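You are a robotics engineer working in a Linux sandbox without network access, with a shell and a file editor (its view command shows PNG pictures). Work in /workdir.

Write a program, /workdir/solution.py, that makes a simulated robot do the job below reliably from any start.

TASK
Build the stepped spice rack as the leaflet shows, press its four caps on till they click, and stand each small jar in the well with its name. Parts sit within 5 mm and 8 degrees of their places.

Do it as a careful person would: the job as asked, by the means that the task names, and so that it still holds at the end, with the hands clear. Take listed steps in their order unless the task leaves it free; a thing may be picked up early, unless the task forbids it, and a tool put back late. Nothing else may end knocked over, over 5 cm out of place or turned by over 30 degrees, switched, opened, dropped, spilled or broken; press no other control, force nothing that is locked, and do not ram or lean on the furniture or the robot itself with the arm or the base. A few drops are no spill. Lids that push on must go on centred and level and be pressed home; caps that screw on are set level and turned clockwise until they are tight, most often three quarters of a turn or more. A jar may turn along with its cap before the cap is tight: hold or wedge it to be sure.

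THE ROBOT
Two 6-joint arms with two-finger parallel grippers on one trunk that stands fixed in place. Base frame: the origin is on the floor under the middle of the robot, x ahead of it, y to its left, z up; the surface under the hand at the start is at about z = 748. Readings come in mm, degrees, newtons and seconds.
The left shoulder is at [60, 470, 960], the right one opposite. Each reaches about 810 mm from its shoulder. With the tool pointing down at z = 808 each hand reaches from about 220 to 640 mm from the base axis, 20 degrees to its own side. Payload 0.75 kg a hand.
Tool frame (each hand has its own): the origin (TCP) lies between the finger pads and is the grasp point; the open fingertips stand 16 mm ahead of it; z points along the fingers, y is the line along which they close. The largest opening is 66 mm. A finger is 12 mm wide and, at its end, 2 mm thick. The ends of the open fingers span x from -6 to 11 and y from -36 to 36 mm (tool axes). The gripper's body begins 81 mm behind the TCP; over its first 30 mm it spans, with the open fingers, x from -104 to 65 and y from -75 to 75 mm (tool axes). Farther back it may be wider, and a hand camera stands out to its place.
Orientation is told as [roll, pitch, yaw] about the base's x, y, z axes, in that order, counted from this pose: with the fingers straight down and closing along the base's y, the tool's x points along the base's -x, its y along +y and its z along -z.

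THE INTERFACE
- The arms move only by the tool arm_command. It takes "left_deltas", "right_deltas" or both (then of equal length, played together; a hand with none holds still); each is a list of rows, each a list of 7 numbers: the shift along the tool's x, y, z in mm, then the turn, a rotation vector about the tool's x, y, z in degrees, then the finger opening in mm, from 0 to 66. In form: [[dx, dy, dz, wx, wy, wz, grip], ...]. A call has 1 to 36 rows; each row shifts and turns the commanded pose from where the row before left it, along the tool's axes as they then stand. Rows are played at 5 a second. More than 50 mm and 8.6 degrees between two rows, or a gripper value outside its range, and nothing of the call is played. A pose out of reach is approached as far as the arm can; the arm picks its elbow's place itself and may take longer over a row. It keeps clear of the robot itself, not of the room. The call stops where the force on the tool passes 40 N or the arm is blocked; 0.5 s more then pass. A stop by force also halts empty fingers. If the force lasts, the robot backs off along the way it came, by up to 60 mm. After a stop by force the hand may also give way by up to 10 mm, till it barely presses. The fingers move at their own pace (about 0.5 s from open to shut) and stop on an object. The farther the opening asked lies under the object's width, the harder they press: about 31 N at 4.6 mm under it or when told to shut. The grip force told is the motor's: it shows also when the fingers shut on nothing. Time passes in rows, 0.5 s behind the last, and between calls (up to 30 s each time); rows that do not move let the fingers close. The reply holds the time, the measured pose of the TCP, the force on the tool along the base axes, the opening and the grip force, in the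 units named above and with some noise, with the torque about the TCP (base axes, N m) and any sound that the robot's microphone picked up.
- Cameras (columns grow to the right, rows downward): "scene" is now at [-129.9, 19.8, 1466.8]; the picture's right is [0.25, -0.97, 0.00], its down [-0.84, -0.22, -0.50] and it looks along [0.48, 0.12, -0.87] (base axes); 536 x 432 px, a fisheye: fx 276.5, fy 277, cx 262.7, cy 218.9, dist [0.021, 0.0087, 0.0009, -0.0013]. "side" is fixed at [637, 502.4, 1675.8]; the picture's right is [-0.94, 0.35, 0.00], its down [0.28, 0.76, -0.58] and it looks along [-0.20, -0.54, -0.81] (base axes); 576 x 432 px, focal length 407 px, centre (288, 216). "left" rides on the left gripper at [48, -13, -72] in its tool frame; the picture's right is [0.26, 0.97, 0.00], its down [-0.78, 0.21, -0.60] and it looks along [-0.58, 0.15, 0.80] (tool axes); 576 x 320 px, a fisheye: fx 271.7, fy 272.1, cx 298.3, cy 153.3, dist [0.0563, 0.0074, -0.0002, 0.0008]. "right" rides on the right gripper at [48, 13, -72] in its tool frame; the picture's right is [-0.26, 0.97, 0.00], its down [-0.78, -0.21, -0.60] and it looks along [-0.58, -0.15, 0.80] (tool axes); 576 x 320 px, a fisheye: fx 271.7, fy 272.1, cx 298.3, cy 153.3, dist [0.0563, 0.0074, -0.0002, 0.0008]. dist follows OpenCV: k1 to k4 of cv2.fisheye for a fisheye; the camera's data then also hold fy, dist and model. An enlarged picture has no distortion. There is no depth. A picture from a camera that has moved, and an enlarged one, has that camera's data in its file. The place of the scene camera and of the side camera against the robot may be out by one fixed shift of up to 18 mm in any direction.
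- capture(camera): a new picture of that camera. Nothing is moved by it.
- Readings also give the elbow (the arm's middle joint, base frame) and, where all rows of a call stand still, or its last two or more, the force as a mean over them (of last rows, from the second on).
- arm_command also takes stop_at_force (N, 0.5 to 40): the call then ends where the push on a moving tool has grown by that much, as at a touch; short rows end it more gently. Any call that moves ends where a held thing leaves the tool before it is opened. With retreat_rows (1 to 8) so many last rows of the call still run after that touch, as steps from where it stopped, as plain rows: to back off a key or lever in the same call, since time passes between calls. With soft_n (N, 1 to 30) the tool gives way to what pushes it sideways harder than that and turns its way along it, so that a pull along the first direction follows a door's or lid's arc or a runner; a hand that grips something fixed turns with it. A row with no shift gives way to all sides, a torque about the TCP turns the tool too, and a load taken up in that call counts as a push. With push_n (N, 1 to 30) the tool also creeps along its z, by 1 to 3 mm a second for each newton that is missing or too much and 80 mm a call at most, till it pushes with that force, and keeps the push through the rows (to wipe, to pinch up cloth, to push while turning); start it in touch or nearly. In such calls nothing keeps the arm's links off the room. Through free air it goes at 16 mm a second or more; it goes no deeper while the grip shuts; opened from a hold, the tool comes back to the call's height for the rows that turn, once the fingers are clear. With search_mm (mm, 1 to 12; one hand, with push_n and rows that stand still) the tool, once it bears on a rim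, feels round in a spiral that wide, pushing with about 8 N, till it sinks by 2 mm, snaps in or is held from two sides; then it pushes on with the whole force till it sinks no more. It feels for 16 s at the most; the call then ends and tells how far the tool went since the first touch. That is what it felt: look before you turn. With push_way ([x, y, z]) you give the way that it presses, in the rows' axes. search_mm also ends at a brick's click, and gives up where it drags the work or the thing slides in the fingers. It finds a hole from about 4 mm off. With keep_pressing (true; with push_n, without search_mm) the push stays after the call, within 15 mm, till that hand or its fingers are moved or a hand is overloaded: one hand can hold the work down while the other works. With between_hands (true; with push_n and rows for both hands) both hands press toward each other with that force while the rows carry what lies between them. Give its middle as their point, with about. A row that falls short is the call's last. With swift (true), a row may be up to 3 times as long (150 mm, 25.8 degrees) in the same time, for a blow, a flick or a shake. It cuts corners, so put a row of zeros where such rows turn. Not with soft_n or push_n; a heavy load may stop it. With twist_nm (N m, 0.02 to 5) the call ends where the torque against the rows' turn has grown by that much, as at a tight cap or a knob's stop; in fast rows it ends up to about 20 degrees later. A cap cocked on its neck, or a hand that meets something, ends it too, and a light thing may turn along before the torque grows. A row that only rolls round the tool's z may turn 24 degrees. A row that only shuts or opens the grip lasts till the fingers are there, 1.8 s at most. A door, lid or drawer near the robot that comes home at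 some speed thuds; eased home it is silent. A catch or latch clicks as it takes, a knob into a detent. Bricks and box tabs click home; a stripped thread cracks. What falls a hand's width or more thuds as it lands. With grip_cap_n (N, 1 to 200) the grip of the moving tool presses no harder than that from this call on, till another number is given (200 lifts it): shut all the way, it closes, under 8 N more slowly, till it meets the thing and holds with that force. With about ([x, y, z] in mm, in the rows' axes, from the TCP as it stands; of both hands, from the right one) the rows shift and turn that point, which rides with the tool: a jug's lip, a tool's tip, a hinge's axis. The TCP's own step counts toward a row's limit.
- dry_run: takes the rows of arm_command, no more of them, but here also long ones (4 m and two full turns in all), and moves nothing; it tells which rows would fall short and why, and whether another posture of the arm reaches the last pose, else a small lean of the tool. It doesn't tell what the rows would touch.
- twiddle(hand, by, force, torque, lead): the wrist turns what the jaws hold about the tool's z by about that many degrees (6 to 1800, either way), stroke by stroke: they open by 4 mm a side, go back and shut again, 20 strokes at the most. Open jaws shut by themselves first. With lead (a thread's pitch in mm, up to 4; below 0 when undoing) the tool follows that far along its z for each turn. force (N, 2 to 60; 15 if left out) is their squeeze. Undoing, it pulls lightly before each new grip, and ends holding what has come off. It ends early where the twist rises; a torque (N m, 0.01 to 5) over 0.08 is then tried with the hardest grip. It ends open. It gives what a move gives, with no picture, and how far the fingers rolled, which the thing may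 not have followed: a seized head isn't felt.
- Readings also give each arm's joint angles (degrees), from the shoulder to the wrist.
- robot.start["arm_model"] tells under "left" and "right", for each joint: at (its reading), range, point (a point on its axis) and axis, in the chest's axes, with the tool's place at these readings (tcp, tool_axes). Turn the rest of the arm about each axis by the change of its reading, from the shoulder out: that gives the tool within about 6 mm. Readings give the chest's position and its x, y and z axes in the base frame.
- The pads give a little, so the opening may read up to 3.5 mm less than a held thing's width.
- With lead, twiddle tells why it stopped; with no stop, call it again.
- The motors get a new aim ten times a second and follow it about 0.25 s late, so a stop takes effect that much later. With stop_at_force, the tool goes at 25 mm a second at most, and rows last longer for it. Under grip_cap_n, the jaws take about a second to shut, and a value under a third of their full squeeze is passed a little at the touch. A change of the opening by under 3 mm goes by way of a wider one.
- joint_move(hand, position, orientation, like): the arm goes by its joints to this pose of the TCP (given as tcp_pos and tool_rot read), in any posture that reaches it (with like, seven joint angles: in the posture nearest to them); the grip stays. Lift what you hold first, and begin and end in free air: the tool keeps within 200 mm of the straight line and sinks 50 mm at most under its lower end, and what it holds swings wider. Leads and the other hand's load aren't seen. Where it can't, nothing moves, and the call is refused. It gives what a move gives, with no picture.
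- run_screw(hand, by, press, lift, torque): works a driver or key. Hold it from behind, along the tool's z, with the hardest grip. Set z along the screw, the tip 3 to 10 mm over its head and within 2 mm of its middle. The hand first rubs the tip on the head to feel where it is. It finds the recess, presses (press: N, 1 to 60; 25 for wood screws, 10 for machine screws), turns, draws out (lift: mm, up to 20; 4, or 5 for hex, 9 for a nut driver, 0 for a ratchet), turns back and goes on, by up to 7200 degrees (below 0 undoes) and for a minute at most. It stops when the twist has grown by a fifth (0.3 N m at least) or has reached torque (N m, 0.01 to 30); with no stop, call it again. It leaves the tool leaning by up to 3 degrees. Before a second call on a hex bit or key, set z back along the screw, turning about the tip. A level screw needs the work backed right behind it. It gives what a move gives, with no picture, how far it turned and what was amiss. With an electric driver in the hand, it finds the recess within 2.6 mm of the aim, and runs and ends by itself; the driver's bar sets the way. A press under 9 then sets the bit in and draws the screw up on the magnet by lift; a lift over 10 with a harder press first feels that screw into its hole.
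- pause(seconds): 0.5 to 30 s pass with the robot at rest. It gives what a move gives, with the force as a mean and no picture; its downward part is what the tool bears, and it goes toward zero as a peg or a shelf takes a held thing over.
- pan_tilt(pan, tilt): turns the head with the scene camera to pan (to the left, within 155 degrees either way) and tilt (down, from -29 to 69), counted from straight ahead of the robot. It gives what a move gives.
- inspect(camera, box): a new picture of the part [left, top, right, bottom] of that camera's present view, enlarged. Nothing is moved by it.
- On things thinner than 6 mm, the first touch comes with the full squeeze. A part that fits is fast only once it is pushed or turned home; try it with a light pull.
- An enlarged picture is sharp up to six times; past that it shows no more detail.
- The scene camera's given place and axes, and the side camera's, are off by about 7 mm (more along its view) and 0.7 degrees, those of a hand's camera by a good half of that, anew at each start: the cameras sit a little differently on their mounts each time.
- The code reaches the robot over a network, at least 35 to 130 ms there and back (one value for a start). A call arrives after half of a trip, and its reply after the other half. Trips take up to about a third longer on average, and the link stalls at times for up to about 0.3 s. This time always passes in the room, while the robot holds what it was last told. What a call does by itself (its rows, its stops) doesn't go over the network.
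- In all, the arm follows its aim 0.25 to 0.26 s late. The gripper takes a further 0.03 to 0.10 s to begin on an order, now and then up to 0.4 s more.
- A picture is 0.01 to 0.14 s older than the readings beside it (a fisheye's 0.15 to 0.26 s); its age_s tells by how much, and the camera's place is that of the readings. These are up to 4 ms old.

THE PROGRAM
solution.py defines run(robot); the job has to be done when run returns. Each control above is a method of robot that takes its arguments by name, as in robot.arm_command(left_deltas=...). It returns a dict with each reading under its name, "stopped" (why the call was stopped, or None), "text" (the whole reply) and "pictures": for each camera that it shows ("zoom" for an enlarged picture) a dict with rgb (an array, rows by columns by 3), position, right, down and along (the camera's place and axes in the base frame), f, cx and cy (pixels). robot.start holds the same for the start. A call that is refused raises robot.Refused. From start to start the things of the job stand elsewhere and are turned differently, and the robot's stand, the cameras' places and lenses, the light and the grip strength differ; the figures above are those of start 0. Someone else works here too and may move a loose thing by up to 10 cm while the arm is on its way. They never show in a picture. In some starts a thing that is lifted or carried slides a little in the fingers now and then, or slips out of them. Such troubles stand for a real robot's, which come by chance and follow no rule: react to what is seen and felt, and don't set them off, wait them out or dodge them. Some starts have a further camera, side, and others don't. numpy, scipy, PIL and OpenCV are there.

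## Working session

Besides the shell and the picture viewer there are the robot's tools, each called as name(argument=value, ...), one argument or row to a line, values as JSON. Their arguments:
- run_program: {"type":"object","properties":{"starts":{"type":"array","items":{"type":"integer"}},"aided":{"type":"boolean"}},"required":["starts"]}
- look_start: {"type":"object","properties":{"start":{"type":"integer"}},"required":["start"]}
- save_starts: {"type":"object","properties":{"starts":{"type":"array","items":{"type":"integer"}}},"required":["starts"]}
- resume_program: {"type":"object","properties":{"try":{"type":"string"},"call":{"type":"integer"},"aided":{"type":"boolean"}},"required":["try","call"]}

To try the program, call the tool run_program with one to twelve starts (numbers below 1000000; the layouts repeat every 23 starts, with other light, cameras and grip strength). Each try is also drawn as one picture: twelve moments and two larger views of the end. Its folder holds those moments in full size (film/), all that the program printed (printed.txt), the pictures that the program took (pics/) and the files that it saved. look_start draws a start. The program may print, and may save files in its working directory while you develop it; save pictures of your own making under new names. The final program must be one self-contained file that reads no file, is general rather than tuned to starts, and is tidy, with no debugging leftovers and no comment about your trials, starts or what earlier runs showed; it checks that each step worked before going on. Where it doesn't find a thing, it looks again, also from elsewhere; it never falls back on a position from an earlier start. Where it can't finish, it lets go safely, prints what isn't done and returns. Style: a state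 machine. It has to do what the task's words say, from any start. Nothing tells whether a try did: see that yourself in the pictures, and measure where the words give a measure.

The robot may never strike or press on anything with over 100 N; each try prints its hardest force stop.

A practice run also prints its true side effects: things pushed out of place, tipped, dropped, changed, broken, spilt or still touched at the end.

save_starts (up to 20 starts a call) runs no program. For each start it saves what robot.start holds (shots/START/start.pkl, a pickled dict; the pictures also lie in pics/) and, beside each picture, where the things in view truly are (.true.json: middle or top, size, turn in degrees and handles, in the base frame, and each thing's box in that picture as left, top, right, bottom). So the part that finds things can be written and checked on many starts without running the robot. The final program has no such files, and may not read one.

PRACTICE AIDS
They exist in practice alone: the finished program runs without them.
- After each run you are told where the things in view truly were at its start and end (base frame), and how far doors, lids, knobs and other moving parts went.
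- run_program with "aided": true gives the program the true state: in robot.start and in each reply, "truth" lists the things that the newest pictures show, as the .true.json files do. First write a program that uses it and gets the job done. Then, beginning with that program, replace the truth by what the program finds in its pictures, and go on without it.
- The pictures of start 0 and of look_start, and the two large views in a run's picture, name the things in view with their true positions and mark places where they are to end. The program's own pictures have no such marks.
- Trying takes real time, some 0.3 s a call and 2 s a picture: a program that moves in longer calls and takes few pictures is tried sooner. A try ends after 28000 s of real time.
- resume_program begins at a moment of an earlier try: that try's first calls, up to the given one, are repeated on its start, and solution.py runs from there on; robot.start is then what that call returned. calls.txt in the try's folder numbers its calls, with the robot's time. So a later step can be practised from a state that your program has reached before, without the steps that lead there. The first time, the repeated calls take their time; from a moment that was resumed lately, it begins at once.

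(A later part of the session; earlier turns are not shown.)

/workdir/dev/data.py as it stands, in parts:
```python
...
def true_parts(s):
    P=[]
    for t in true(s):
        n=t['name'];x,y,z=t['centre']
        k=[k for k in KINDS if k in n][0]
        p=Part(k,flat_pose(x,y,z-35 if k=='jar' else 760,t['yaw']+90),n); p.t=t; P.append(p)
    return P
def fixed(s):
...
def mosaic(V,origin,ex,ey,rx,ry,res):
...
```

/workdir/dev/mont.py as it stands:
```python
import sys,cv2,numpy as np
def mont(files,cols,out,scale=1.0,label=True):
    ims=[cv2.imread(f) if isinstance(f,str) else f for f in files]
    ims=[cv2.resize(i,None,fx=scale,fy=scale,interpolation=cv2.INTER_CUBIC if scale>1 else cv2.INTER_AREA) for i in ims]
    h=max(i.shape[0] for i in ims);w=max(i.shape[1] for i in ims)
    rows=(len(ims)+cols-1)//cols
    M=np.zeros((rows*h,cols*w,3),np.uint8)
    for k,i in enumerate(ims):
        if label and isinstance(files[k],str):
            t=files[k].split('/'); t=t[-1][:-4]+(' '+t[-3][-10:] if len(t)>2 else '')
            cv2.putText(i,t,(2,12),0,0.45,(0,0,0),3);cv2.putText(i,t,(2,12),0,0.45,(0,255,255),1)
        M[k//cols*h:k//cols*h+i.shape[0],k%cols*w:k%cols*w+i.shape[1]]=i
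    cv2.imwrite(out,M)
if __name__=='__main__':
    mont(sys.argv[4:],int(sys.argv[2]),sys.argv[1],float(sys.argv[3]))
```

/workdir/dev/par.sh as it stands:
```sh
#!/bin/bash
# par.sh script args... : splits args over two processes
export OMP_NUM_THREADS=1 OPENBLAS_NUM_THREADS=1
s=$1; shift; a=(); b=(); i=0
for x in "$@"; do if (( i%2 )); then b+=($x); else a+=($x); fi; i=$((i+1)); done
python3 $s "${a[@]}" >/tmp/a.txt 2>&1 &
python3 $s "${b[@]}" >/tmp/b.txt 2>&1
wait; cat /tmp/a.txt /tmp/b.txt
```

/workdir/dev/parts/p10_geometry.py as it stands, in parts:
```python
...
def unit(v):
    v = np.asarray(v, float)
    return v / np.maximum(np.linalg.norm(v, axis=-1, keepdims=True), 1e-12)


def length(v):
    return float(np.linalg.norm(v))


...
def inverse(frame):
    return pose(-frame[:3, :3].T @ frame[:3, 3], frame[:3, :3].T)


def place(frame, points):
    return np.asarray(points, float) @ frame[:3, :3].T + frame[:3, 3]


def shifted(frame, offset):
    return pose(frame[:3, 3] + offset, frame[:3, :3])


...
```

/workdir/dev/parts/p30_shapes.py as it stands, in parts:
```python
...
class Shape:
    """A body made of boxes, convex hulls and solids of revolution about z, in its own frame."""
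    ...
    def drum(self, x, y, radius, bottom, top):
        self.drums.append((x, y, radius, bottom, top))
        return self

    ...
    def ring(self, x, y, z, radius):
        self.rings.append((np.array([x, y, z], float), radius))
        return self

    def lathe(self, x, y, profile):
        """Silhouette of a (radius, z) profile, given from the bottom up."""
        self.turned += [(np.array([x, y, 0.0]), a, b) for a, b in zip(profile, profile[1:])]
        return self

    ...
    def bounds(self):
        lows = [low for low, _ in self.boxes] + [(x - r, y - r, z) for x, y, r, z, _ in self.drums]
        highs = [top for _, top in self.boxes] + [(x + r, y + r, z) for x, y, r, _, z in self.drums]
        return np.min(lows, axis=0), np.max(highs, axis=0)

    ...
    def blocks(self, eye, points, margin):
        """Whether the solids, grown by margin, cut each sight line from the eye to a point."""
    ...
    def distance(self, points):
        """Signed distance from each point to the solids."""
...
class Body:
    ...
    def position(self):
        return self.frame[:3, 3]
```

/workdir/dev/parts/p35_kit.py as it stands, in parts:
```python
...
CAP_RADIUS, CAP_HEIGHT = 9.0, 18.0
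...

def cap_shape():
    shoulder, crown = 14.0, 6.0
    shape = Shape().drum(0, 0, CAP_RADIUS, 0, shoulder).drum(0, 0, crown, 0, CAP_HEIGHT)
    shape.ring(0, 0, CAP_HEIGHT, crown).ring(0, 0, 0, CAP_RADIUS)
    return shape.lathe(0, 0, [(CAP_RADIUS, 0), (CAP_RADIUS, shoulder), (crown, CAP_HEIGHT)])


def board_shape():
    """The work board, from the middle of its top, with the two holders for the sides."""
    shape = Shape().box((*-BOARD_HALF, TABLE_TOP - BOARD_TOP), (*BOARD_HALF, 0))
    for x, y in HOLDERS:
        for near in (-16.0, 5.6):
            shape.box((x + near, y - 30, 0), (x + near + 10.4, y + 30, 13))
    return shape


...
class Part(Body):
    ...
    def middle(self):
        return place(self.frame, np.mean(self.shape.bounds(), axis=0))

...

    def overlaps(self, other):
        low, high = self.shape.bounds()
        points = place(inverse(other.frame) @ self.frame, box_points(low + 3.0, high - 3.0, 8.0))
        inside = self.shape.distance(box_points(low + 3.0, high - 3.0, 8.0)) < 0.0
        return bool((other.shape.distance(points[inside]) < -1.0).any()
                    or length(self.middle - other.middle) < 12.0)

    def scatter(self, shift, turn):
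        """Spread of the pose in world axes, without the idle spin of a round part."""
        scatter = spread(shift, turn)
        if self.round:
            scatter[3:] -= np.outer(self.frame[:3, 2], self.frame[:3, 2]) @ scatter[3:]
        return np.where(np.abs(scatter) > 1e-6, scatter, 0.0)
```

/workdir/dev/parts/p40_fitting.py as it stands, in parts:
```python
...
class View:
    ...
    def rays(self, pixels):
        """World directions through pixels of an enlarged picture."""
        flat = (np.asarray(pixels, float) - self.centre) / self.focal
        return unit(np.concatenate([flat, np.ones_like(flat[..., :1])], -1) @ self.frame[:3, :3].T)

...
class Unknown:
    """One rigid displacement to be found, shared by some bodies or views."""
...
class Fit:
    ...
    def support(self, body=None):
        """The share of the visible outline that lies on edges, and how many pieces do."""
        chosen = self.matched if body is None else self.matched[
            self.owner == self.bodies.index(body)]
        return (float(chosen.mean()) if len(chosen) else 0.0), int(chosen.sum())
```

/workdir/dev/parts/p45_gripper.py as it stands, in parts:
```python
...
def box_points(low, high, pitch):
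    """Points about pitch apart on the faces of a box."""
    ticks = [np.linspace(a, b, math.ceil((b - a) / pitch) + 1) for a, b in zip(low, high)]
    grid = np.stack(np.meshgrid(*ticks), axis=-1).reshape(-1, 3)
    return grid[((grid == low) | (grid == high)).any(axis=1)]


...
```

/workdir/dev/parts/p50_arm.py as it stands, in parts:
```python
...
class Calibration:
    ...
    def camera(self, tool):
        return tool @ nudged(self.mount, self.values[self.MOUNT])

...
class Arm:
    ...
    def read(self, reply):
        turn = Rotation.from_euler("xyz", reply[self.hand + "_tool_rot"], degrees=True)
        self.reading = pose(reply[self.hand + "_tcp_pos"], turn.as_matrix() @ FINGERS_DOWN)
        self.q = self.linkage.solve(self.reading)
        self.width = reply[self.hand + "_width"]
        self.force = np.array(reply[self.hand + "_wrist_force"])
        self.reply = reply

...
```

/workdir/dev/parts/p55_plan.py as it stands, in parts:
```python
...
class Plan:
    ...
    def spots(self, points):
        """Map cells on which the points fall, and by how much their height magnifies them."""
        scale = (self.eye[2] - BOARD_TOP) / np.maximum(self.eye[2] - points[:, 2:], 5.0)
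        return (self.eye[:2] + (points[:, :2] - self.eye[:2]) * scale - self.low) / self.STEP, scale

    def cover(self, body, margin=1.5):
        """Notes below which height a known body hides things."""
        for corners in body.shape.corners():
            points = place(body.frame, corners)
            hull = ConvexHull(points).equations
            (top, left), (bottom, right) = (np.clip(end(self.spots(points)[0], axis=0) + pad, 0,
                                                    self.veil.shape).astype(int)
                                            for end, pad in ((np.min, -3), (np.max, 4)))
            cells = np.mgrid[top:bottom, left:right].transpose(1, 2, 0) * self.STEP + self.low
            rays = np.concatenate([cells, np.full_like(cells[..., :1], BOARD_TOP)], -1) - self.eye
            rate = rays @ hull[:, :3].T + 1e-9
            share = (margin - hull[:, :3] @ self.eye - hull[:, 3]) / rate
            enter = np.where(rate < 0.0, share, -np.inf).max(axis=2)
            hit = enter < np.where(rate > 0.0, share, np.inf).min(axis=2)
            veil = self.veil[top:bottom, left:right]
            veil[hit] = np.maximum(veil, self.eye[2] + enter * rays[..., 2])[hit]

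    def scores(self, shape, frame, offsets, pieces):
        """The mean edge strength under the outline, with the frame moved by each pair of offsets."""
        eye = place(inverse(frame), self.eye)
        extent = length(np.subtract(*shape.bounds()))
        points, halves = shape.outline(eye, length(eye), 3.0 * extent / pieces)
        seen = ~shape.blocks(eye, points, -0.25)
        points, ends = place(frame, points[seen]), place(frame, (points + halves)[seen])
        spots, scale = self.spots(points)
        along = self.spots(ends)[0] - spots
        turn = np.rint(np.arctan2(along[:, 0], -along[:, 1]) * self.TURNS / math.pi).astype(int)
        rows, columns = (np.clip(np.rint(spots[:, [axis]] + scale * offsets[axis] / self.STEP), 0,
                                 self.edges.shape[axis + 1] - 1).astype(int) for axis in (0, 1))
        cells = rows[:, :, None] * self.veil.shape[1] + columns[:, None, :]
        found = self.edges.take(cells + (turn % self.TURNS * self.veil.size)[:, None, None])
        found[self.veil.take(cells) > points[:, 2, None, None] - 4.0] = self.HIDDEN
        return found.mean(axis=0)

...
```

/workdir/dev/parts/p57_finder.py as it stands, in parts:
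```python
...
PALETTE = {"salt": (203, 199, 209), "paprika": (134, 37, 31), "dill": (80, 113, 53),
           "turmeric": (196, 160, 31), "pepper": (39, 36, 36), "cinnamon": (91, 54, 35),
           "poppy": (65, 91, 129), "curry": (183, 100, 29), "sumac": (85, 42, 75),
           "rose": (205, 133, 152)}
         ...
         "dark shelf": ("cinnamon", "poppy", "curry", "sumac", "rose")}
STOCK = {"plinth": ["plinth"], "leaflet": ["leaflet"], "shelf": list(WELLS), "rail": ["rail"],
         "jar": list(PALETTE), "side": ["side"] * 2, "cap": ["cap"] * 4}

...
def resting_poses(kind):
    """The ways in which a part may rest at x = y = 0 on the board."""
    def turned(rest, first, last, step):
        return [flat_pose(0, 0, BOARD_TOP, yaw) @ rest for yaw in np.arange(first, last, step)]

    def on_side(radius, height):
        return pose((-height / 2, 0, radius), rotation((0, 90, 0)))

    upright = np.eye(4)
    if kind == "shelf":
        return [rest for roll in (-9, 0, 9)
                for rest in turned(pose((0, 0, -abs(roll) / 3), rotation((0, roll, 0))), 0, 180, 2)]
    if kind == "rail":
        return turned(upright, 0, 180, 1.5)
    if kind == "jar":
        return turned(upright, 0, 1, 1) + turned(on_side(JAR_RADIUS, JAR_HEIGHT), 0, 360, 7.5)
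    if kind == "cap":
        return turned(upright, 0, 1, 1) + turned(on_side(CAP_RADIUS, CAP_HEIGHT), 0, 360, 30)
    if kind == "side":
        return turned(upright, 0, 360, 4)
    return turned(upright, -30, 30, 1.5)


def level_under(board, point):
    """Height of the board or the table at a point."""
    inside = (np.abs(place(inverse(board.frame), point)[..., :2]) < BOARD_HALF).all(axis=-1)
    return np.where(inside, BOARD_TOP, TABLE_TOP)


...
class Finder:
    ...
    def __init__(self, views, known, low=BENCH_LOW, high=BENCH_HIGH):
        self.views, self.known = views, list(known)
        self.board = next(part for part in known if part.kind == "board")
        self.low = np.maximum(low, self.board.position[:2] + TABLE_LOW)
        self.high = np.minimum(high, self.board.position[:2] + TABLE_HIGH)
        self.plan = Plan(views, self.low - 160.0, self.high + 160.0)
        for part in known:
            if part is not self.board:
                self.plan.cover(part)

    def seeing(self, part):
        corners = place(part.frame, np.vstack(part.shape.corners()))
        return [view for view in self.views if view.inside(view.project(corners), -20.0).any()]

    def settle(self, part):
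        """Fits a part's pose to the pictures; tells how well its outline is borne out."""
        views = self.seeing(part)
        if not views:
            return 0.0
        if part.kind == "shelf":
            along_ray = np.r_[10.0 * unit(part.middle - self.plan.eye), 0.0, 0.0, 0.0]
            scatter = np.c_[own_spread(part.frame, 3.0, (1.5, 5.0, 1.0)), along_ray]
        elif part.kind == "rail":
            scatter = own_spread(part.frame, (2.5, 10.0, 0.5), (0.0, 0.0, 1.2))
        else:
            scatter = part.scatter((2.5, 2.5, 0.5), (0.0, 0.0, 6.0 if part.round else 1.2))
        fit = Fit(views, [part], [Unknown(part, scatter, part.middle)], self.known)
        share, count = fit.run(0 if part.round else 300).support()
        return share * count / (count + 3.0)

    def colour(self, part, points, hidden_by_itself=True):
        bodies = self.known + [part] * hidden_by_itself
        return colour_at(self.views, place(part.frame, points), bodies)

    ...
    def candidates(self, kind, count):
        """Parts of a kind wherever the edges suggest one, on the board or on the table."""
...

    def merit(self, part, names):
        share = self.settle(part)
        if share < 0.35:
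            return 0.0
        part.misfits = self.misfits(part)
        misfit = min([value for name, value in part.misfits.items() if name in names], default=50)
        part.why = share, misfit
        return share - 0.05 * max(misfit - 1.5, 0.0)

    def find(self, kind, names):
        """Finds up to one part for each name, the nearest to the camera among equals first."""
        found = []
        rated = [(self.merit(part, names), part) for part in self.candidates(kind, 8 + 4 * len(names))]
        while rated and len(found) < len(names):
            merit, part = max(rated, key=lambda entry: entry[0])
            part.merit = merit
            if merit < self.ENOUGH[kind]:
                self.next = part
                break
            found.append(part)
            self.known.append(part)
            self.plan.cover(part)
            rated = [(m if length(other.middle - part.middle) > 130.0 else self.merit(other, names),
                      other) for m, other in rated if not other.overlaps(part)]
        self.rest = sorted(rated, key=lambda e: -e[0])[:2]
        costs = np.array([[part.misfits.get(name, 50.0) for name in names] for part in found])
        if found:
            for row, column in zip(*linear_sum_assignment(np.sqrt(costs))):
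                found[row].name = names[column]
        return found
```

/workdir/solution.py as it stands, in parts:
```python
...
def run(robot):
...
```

View /workdir/v/a.jpg

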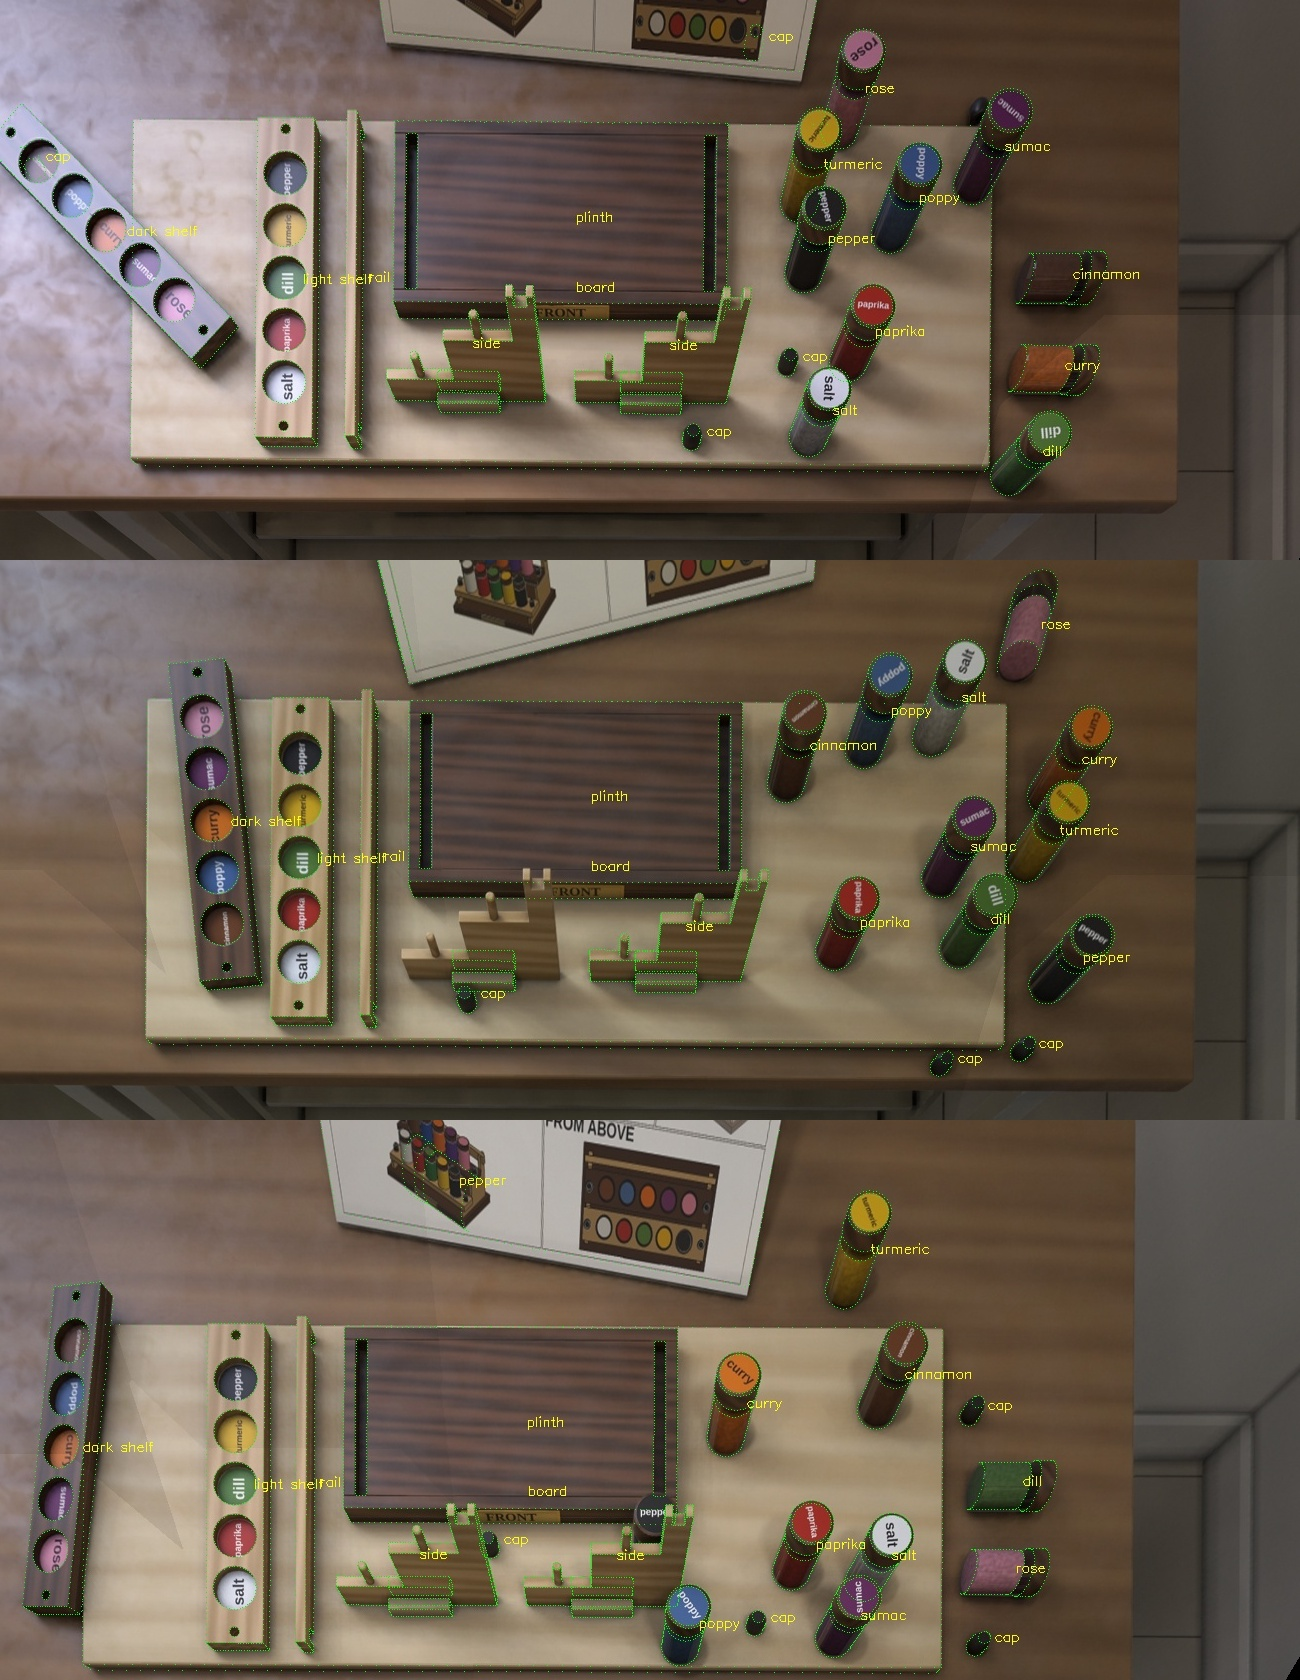

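View /workdir/v/b.jpg

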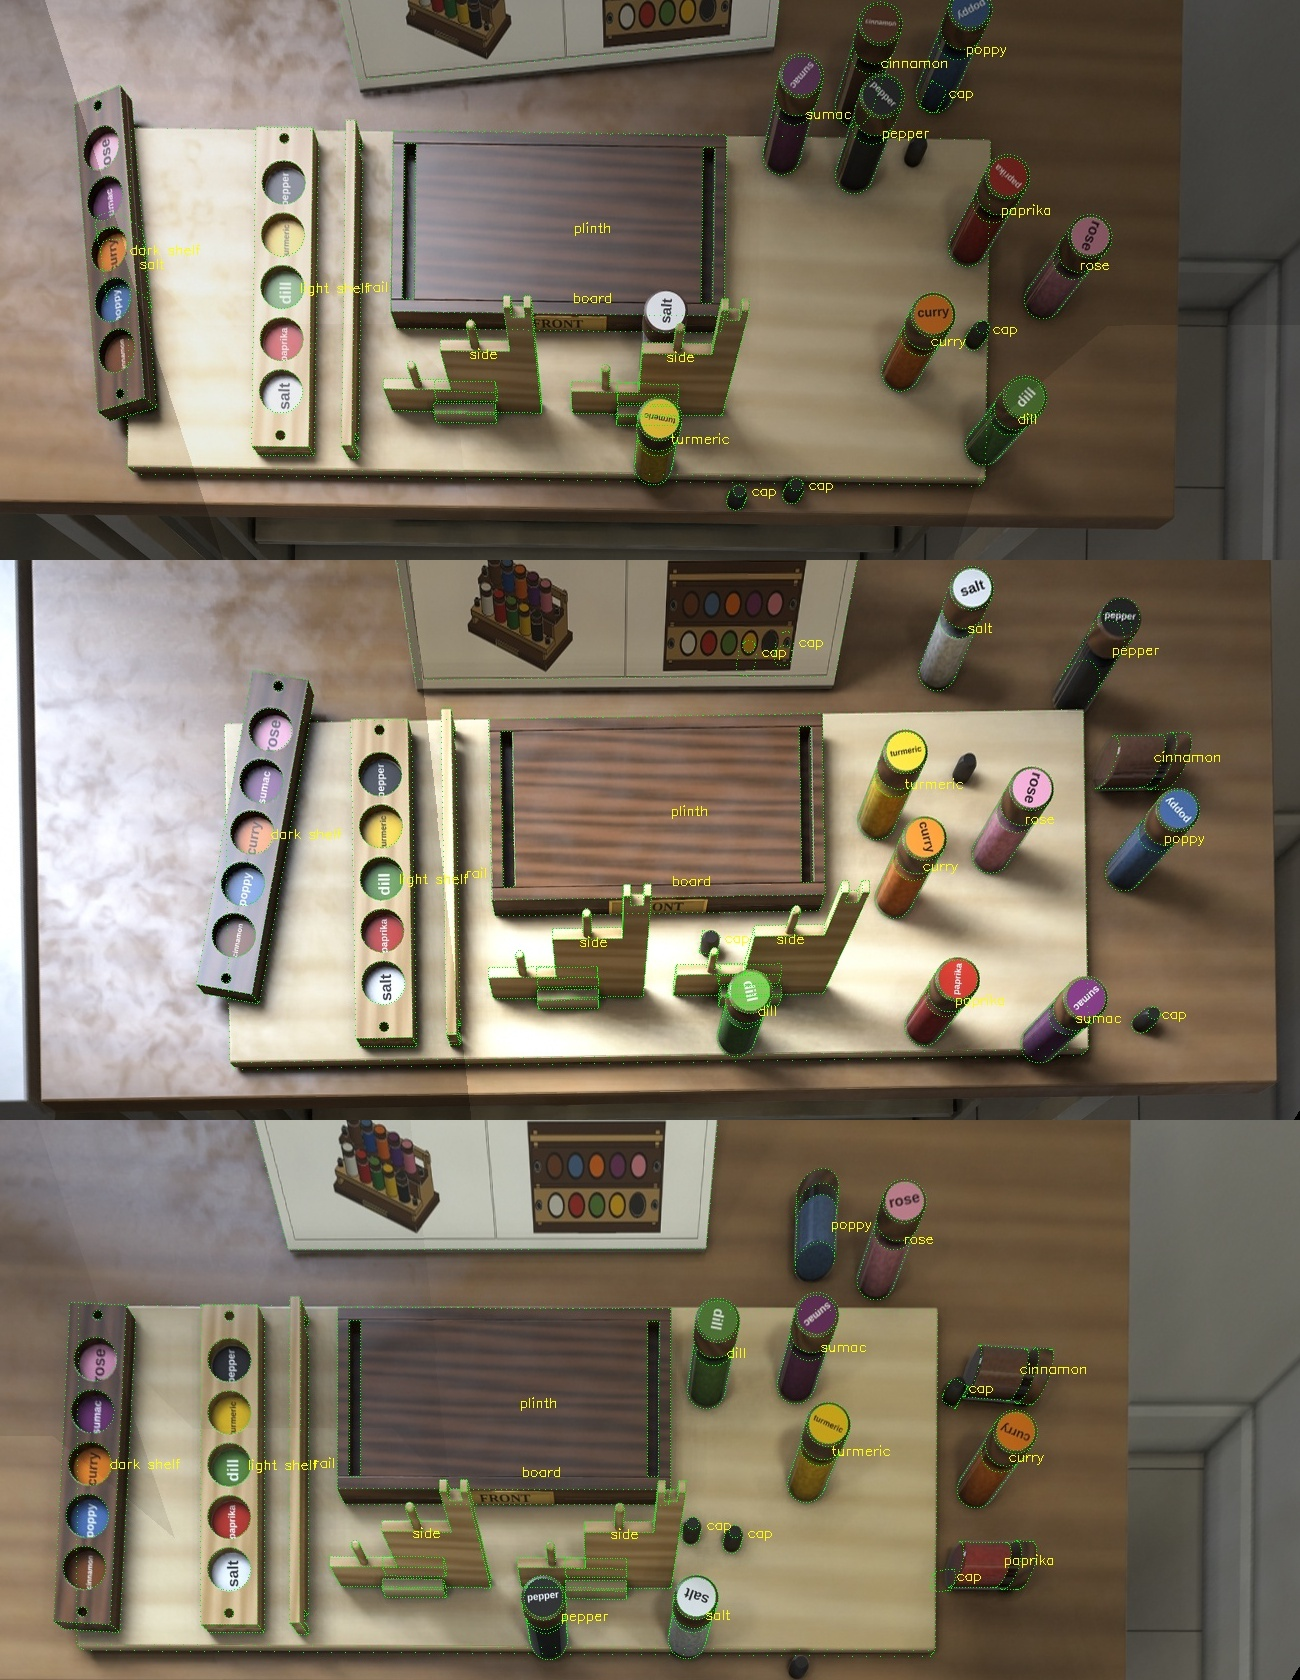

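```bash
cd /workdir; ls runs/008_start0 runs/008_start0/pics | head -60; sed -n 1,40p runs/008_start0/solution.py
```

```text
runs/008_start0:
calls.txt
film
film.png
pics
printed.txt
solution.py

runs/008_start0/pics:
000_left.json
000_left.png
000_right.json
000_right.png
000_scene.json
000_scene.png
000_side.json
000_side.png
005_scene.json
005_scene.png
006_zoom.json
006_zoom.png
007_zoom.json
007_zoom.png
008_zoom.json
008_zoom.png
009_zoom.json
009_zoom.png
010_zoom.json
010_zoom.png
014_zoom.json
014_zoom.png
015_zoom.json
015_zoom.png
016_zoom.json
016_zoom.png
018_zoom.json
018_zoom.png
019_zoom.json
019_zoom.png
020_zoom.json
020_zoom.png
025_zoom.json
025_zoom.png
026_zoom.json
026_zoom.png
027_zoom.json
027_zoom.png
029_zoom.json
029_zoom.png
030_zoom.json
030_zoom.png
031_zoom.json
031_zoom.png
036_zoom.json
036_zoom.png
041_zoom.json
041_zoom.png
046_zoom.json
046_zoom.png
051_zoom.json
import sys; sys.path.insert(0,'/workdir/dev')
from raw import *
def run(robot):
    R=Raw(robot)
    park={h:pose([150,720*s,1100],tool_axes(60*s)) for h,s in [('left',1),('right',-1)]}
    for h in HANDS: R.jm(h,park[h])
    robot.pan_tilt(pan=0,tilt=48)
    p=R.cap('scene')['pictures']['scene']
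    for X,w in [([480,370,780],72),([480,0,780],75),([480,-370,780],72),([575,-325,770],45),([330,-480,770],45)]: R.zoom_at('scene',p,X,w)
    X=np.array([330.,150,1120]); d=unit(X-p['position']); side=unit(np.cross(d,UP)); dn=np.cross(d,side)
    dn=dn if dn[2]<0 else -dn
    # gripper views: tool z across the line of sight
    for tag,xa in [('x',-d),('y',np.cross(d,side))]:
        z=side; x=xa if tag=='x' else -dn
        T=pose(X,np.c_[x,np.cross(z,x),z]); print(tag,LK['left'].solve(T))
        R.jm('left',T)
        for g in (66,0):
            R.go('left',T,grip=g,still=3)
            R.zoom_at('scene',p,X-z*100,85,tag=tag); R.zoom_at('scene',p,X-z*30,45,tag=tag)
            R.zoom('left',[128,0,448,320],tag='g%d'%g)
        R.go('left',T,grip=66,still=3)
    for X,hd,tl in [([400,190,850],-70,25),([600,200,850],-70,25),([340,170,860],-20,0),([360,215,840],0,0)]:
        T=pose(X,tool_axes(hd,tl)); R.jm('left',shifted(T,[0,0,90])); R.go('left',T,still=2)
        R.zoom('left',[128,0,448,320]); R.go('left',shifted(T,[0,0,90]))
    R.cap('left'); R.zoom('left',[0,0,576,320])
    R.jm('left',park['left'])
    for X,hd,tl in [([290,-515,800],0,10),([560,-345,870],10,-20),([440,-280,870],30,30)]:
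        T=pose(X,tool_axes(hd,tl)); R.jm('right',shifted(T,[0,0,90])); R.go('right',T,still=2)
        R.zoom('right',[128,0,448,320]); R.zoom('right',[218,50,378,210]); R.go('right',shifted(T,[0,0,90]))
    R.save()
```

```bash
cd /workdir; python3 dev/mont.py v/a.jpg 3 1 $(ls runs/008_start0/pics/*zoom.png | tail -6)
```

```text
(no output)
```

View /workdir/v/a.jpg

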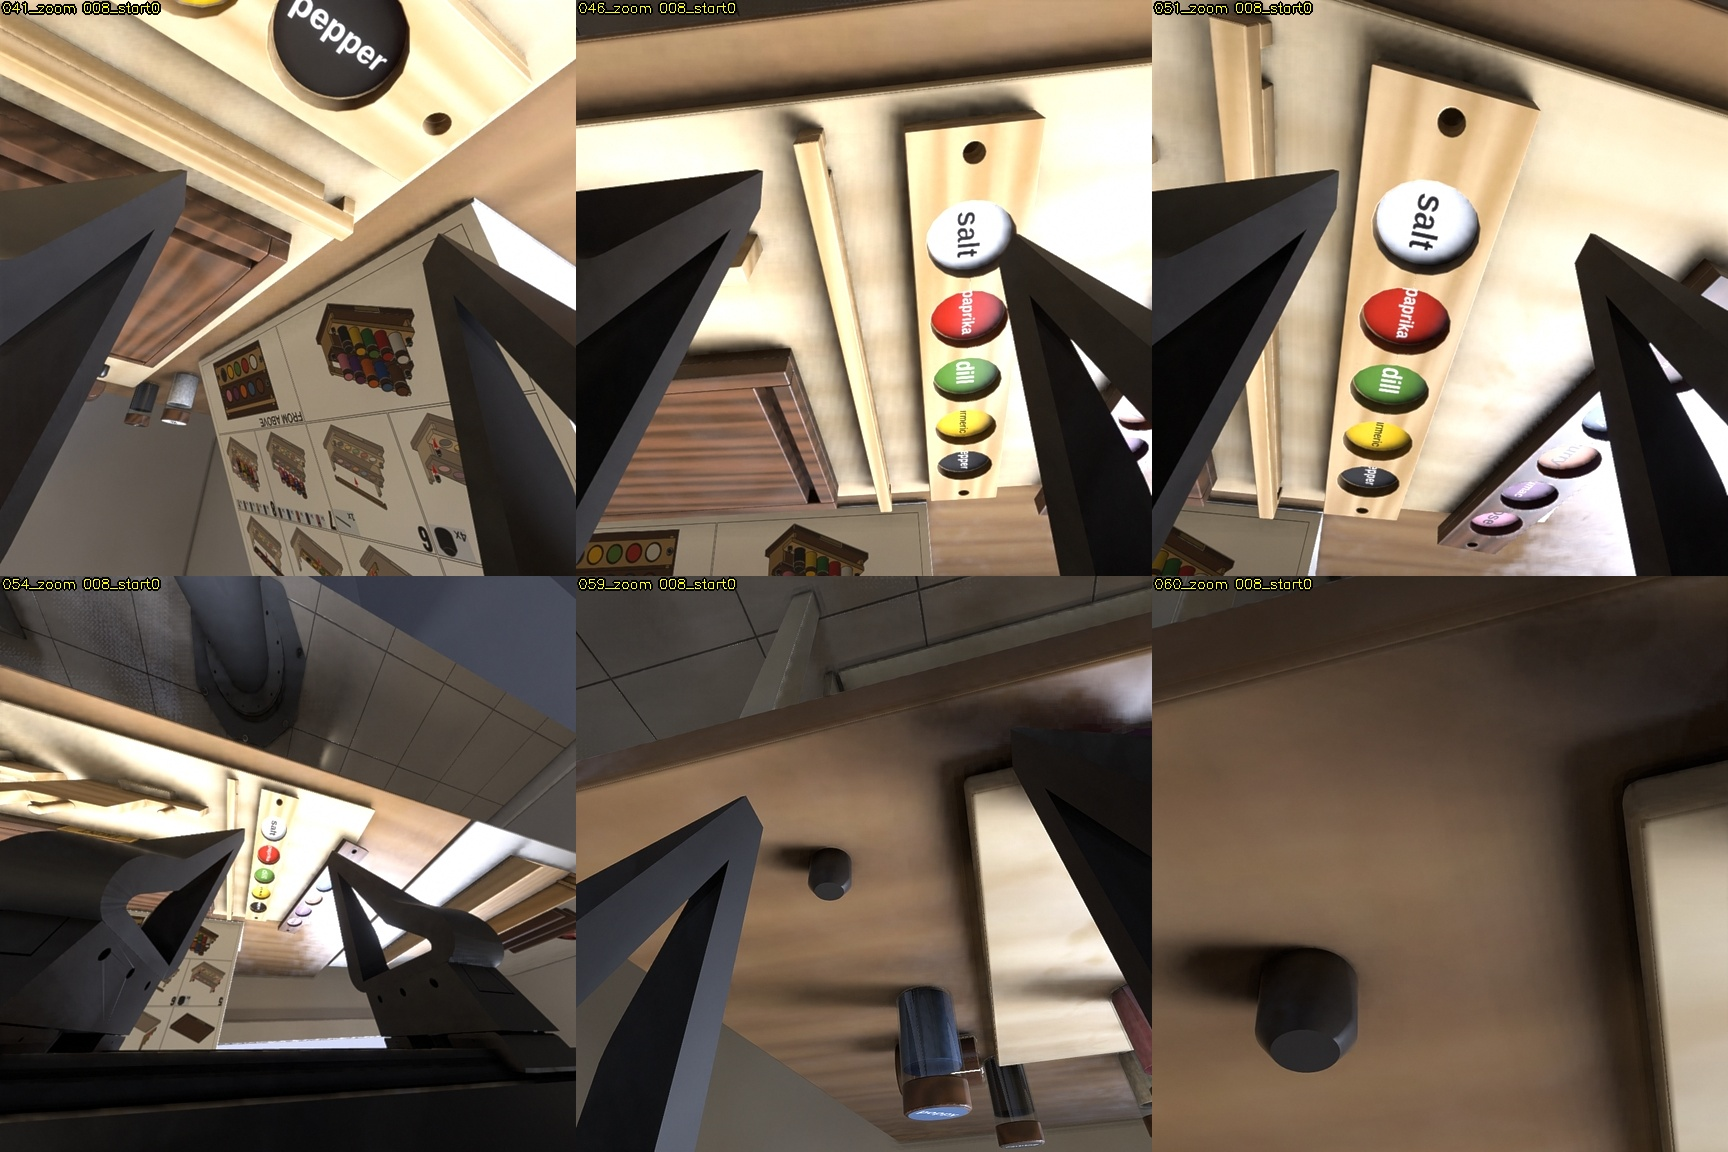

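```bash
cd /workdir/dev; cat > t22.py <<'E'
from data import *
from scipy import ndimage as ni
for s in (0,6,11,12,14,15,21,22):
    wide,V=fixed(s); S=[p for p in true_parts(s) if p.kind=='side']; c=(S[0].position+S[1].position)/2+(105,0,0)
    res=.25; im=mosaic(V,c,(0,-1,0),(1,0,0),(0,420),(-160,160),res).astype(float).mean(2)
    lab,n=ni.label(ni.binary_opening(im<0.55*np.median(im),iterations=3))
    for k in range(1,n+1):
        m=lab==k; A=m.sum()*res*res
        if not 200<A<600: continue
        yy,xx=np.nonzero(m); sub=im[yy.min()-12:yy.max()+12,xx.min()-12:xx.max()+12]
        if not sub.size: continue
        th=(np.median(im[m])+np.percentile(sub[~ni.binary_dilation(m,iterations=6)[yy.min()-12:yy.max()+12,xx.min()-12:xx.max()+12]],30))/2
        m=ni.binary_dilation(m,iterations=5)&(im<th); yy,xx=np.nonzero(m)
        X=np.c_[c[0]+160-yy*res,c[1]-xx*res]; d=X.mean(0)-wide.position[:2]; tan=length(d)/(wide.position[2]-760); d=unit(d)
        a=X@d; b=X@(d[1],-d[0])
        print(s,X.mean(0),'width %.1f len %.1f tan %.2f'%(np.ptp(b),np.ptp(a),tan),np.median(im[m]),np.median(im))
E
python3 t22.py
```

```text
0 [ 599.72 -369.91] width 22.9 len 33.6 tan 1.10 44.333333333333336 136.0
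0 [ 565.23 -227.82] width 34.1 len 88.8 tan 0.97 71.66666666666667 136.0
0 [ 432.24 -112.03] width 17.8 len 27.5 tan 0.75 64.33333333333333 136.0
6 [386.42 -95.29] width 18.3 len 26.8 tan 0.71 35.333333333333336 123.33333333333333
6 [ 378.3  -136.53] width 18.4 len 27.1 tan 0.72 35.666666666666664 123.33333333333333
6 [299.1  -97.04] width 43.2 len 41.8 tan 0.59 43.0 123.33333333333333
11 [ 598.16 -307.03] width 37.8 len 43.0 tan 1.07 49.0 99.33333333333333
11 [585.67 -17.6 ] width 48.6 len 9.8 tan 0.96 53.333333333333336 99.33333333333333
11 [ 545.45 -161.31] width 18.3 len 30.8 tan 0.94 28.666666666666668 99.33333333333333
11 [ 544.24 -199.74] width 18.4 len 31.1 tan 0.95 27.0 99.33333333333333
12 [ 602.78 -132.01] width 20.2 len 32.2 tan 1.01 33.0 110.33333333333333
12 [494.18 -61.21] width 55.0 len 11.2 tan 0.85 58.333333333333336 110.33333333333333
12 [479.59 -54.19] width 62.1 len 11.5 tan 0.83 59.666666666666664 110.33333333333333
12 [ 455.57 -133.04] width 20.7 len 29.2 tan 0.81 37.0 110.33333333333333
12 [451.55 -46.07] width 85.8 len 12.9 tan 0.79 57.666666666666664 110.33333333333333
12 [ 419.77 -323.28] width 27.8 len 25.6 tan 0.87 35.666666666666664 110.33333333333333
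12 [ 389.6  -315.49] width 30.2 len 37.3 tan 0.83 48.666666666666664 110.33333333333333
14 [ 488.34 -192.79] width 22.0 len 29.7 tan 0.86 48.0 129.66666666666666
14 [487.76 -94.33] width 20.3 len 29.4 tan 0.82 51.333333333333336 129.66666666666666
14 [455.9  -34.62] width 89.9 len 9.6 tan 0.77 69.33333333333333 129.66666666666666
14 [ 398.59 -318.67] width 24.2 len 36.3 tan 0.82 38.666666666666664 129.66666666666666
15 [400.01 -41.56] width 29.5 len 10.5 tan 0.73 40.666666666666664 100.0
21 [ 421.83 -189.61] width 18.9 len 28.1 tan 0.79 32.666666666666664 85.33333333333333
21 [ 372.49 -224.36] width 41.3 len 42.3 tan 0.74 31.333333333333332 85.33333333333333
21 [346.78 -93.97] width 19.1 len 26.1 tan 0.66 32.333333333333336 85.33333333333333
22 [592.04 -67.  ] width 49.7 len 10.3 tan 0.95 63.666666666666664 119.66666666666667
22 [ 466.26 -180.49] width 35.7 len 26.2 tan 0.81 57.666666666666664 119.66666666666667
22 [419.1  12.1] width 34.7 len 20.5 tan 0.71 56.666666666666664 119.66666666666667
22 [385.03 -14.04] width 72.6 len 19.4 tan 0.66 58.0 119.66666666666667
```

```bash
cd /workdir/dev; python3 - <<'E'
p='parts/p35_kit.py'; s=open(p).read()
old=s[s.index("def cap_shape"):s.index("def board_shape")]
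new='''def cap_shape():
    shoulder, crown = 13.5, 5.8
    shape = Shape().drum(0, 0, CAP_RADIUS, 0, shoulder).drum(0, 0, crown, 0, CAP_HEIGHT)
    shape.ring(0, 0, CAP_HEIGHT, crown).ring(0, 0, 0, CAP_RADIUS)
    return shape.lathe(0, 0, [(CAP_RADIUS, 0), (CAP_RADIUS, shoulder), (crown + 0.6, CAP_HEIGHT)])


'''
s=s.replace(old,new)
open(p,'w').write(s)
p='parts/p55_plan.py'; s=open(p).read()
s=s.replace('''    def cover(self, body, margin=1.5):
        """Notes below which height a known body hides things."""''','''    def cover(self, body, margin=1.5, wholly=False):
        """Notes below which height a known body hides things, or blanks its place out wholly."""''')
s=s.replace('''            veil[hit] = np.maximum(veil, self.eye[2] + enter * rays[..., 2])[hit]
''','''            veil[hit] = np.inf if wholly else np.maximum(veil, self.eye[2] + enter * rays[..., 2])[hit]

    def open_share(self, body):
        """How much of a body's outline is neither hidden nor blanked out."""
        points = self.outline(body.shape, body.frame, 60)[0]
        cells = np.clip(np.rint(self.spots(points)[0]), 0, np.array(self.veil.shape) - 1).astype(int)
        return float((self.veil[cells[:, 0], cells[:, 1]] < points[:, 2] - 4.0).mean())

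    def outline(self, shape, frame, pieces):
        """Middles and ends of the pieces of outline that face the camera."""
        eye = place(inverse(frame), self.eye)
        extent = length(np.subtract(*shape.bounds()))
        points, halves = shape.outline(eye, length(eye), 3.0 * extent / pieces)
        seen = ~shape.blocks(eye, points, -0.25)
        return place(frame, points[seen]), place(frame, (points + halves)[seen])
''')
old=s[s.index("        eye = place(inverse(frame), self.eye)\n        extent",s.index("def scores")):s.index("        spots, scale = self.spots(points)")]
s=s[:s.index("def scores")]+s[s.index("def scores"):].replace(old,"        points, ends = self.outline(shape, frame, pieces)\n")
s=s.replace("self.edges.shape[axis + 1] - 1).astype(int) for axis","self.veil.shape[axis] - 1).astype(int) for axis")
s=s.replace("points[:, 2, None, None] - 4.0]","np.float32(points[:, 2, None, None] - 4.0)]")
open(p,'w').write(s)
p='parts/p57_finder.py'; s=open(p).read()
s=s.replace('''            if part is not self.board:
                self.plan.cover(part)
''','''            if part is not self.board:
                self.cover(part)

    def cover(self, part):
        """Parts with print on them are blanked out, as print has edges of all shapes."""
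        self.plan.cover(part, wholly=part.kind in ("leaflet", "shelf", "jar"))
''')
s=s.replace("            self.plan.cover(part)\n            rated","            self.cover(part)\n            rated")
s=s.replace('''"rail": ["rail"],
         "jar": list(PALETTE), "side": ["side"] * 2,''','''"rail": ["rail"],
         "side": ["side"] * 2, "jar": list(PALETTE),''')
s=s.replace("0, 180, 2)]","0, 180, 3)]").replace("turned(upright, 0, 180, 1.5)","turned(upright, 0, 180, 2)")
s=s.replace('''    def merit(self, part, names):
        share = self.settle(part)
        if share < 0.35:
            return 0.0
''','''    def merit(self, part, names):
        share = self.settle(part) - 0.6 * max(0.7 - self.plan.open_share(part), 0.0)
        if share < 0.35 or any(part.overlaps(other) for other in self.known):
            return 0.0
''')
s=s.replace('''        fit = Fit(views, [part], [Unknown(part, scatter, part.middle)], self.known)
        share, count = fit.run(0 if part.round else 300).support()
''','''        fit = Fit(views, [part], [Unknown(part, scatter, part.middle)], self.known)
        share, count = fit.run(0 if part.round else 300).support()
        if part.kind == "shelf" and share > 0.5:
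            self.bring_to_rest(part)
            fit = Fit(views, [part], [Unknown(part, scatter[:, :6] / 2, part.middle)], self.known)
            share, count = fit.run(0).support()
''')
s=s.replace('''    def colour(self''','''    def bring_to_rest(self, part):
        """Slides a part along the line of sight until it touches the board or the table."""
        ray = (part.middle - self.plan.eye) / (self.plan.eye[2] - part.middle[2])
        for _ in range(3):
            points = place(part.frame, box_points(*part.shape.bounds(), 7.0))
            gap = np.percentile(points[:, 2] - level_under(self.board, points), 1.0)
            part.frame = shifted(part.frame, 0.8 * gap * ray)

    def colour(self''')
s=s.replace("self.candidates(kind, 8 + 4 * len(names))","self.candidates(kind, 12 + 5 * len(names))")
open(p,'w').write(s)
p='parts/p35_kit.py'; s=open(p).read()
old=s[s.index("    def overlaps"):s.index("    def scatter")]
new='''    def overlaps(self, other):
        """Whether the two reach well into each other."""
        low, high = self.shape.bounds()
        points = box_points(low + 4.0, high - 4.0, 8.0)
        points = place(inverse(other.frame) @ self.frame, points[self.shape.distance(points) < -3.0])
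        return other.kind != "board" and bool((other.shape.distance(points) < -1.0).any())

'''
s=s.replace(old,new)
open(p,'w').write(s)
E
./par.sh t20.py 0 21 2 4 5 6 7 8 9 10 13 14
```

```text
0 72s plinth 85:1 |; leaflet 96: |88:; shelf 98:1 y1 t0/0 [0.42 0.97] 83:1 y1 t0/0 [0.09 0.98] |0:X; rail 86:X |75:25; side 87:0 86:0 |54:X; jar 85:1 85:1 83:0 83:1 80:1 79:1 78:1 74:1 70:2 61:X |0:25TILT; cap MISSING1 72: 65: 60: |36:
2 57s plinth 86:0 |53:X; leaflet 94: |; shelf 92:1 y-1 t0/0 [0.16 0.94] 88:2 y-1 t13/13 [0.45 0.93] |39:X; rail 91:0 |68:X; side 90:0 83:1 |64:X; jar MISSING1 91:0 91:15 84:1 81:0 80:2 79:1 76:1 72:1 72:2 |52:X; cap MISSING1 75: 60: 59: |48:
5 51s plinth 88:0 |; leaflet 92: |; shelf 98:1 y-0 t0/0 [0.1  0.98] 95:1 y-0 t1/0 [0.46 0.97] |41:X; rail 97:1 |51:X; side 86:0 84:1 |67:X; jar 88:1 85:1 84:2 80:1 79:1 79:1 71:1 69:1 68:2 64:0 |40:X; cap MISSING1 68: 63: 56: |33:
7 50s plinth 85:0 |; leaflet 95: |; shelf 96:2 y-0 t1/0 [0.13 0.98] 94:6 y0 t7/6 [0.47 0.96] |25:X; rail 96:1 |46:X; side 90:0 85:1 |64:X; jar 94:2 88:1 86:1 86:2 83:1 80:2 79:1 76:2 79:1 74:0 |42:X; cap 78: 70: 67: 64: |62:
9 51s plinth 90:1 |47:X; leaflet 80: |; shelf 99:1 y-0 t0/0 [0.4  0.96] 91:1 y-0 t0/0 [0.19 0.96] |32:X; rail 90:1 |50:X; side 90:1 80:0 |54:X; jar MISSING2 85:1 80:1 79:1 71:0 73:1 70:1 64:1 63:2 |54:7; cap MISSING1 78: 66: 55: |46:
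13 56s plinth 99:0 |; leaflet 93: |86:; shelf 98:1 y-0 t0/0 [0.09 0.98] 98:1 y-0 t0/0 [0.46 0.96] |30:X; rail 97:0 |61:X; side 90:0 88:0 |51:X; jar 92:1 86:0 84:1 81:1 81:2 80:2 79:1 79:1 78:2 77:1 |36:X; cap MISSING2 70: 61: |48:
21 69s plinth 92:0 |57:X; leaflet 94: |; shelf 96:10 y-0 t5/5 [0.44 0.98] 94:1 y-1 t0/0 [0.16 0.96] |36:X; rail 96:1 |49:X; side 88:1 85:1 |50:X; jar 88:1 87:1 86:1 85:1 79:1 79:2 79:0 76:1 75:0 74:20 |0:21TILT; cap MISSING2 72: 85: |39:
4 54s plinth 94:0 |; leaflet 92: |88:; shelf 93:1 y-0 t0/0 [0.09 0.99] 86:1 y-1 t12/12 [0.47 0.98] |24:X; rail 96:1 |50:X; side 88:1 86:1 |48:X; jar MISSING1 93:0 88:1 86:1 90:1 84:0 82:0 80:2 84:2 71:1 |39:X; cap MISSING1 72: 61: 56: |50:
6 44s plinth 90:0 |46:X; leaflet 93: |85:; shelf 99:2 y-0 t1/0 [0.47 0.93] 94:1 y-0 t1/0 [0.08 0.98] |28:X; rail 98:1 |59:X; side MISSING1 88:1 |59:6; jar 90:2 90:1 89:2 87:2 87:1 86:1 79:2 74:3 74:3 70:2 |37:X; cap 64: 63: 57: 51: |36:
8 51s plinth 90:0 |56:X; leaflet 88: |; shelf 98:1 y-0 t0/0 [0.44 0.99] 95:1 y-0 t0/0 [0.13 0.97] |39:X; rail 94:1 |55:X; side 90:0 86:1 |62:X; jar MISSING1 90:1 84:1 82:1 78:1 76:2 75:1 74:2 74:1 68:2 |53:1; cap 75: 64: 61: 80: |60:
10 57s plinth 93:1 |46:X; leaflet 92: |90:; shelf 96:2 y-0 t0/0 [0.45 0.97] 96:1 y0 t1/0 [0.1  0.98] |27:X; rail 98:1 |52:X; side 93:1 89:0 |55:X; jar 95:1 93:1 91:16 87:1 86:1 87:1 85:2 83:1 82:1 81:1 |0:22TILT; cap 77: 74: 64: 61: |60:
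14 47s plinth 88:1 |; leaflet 93: |; shelf 92:2 y0 t0/0 [0.38 0.98] 90:1 y1 t0/0 [0.11 0.96] |34:X; rail 98:2 |60:X; side 96:2 91:0 |61:X; jar MISSING1 88:1 88:1 87:1 85:2 81:1 78:1 69:2 67:2 66:1 |53:X; cap 74: 70: 73: 71: |51:
```

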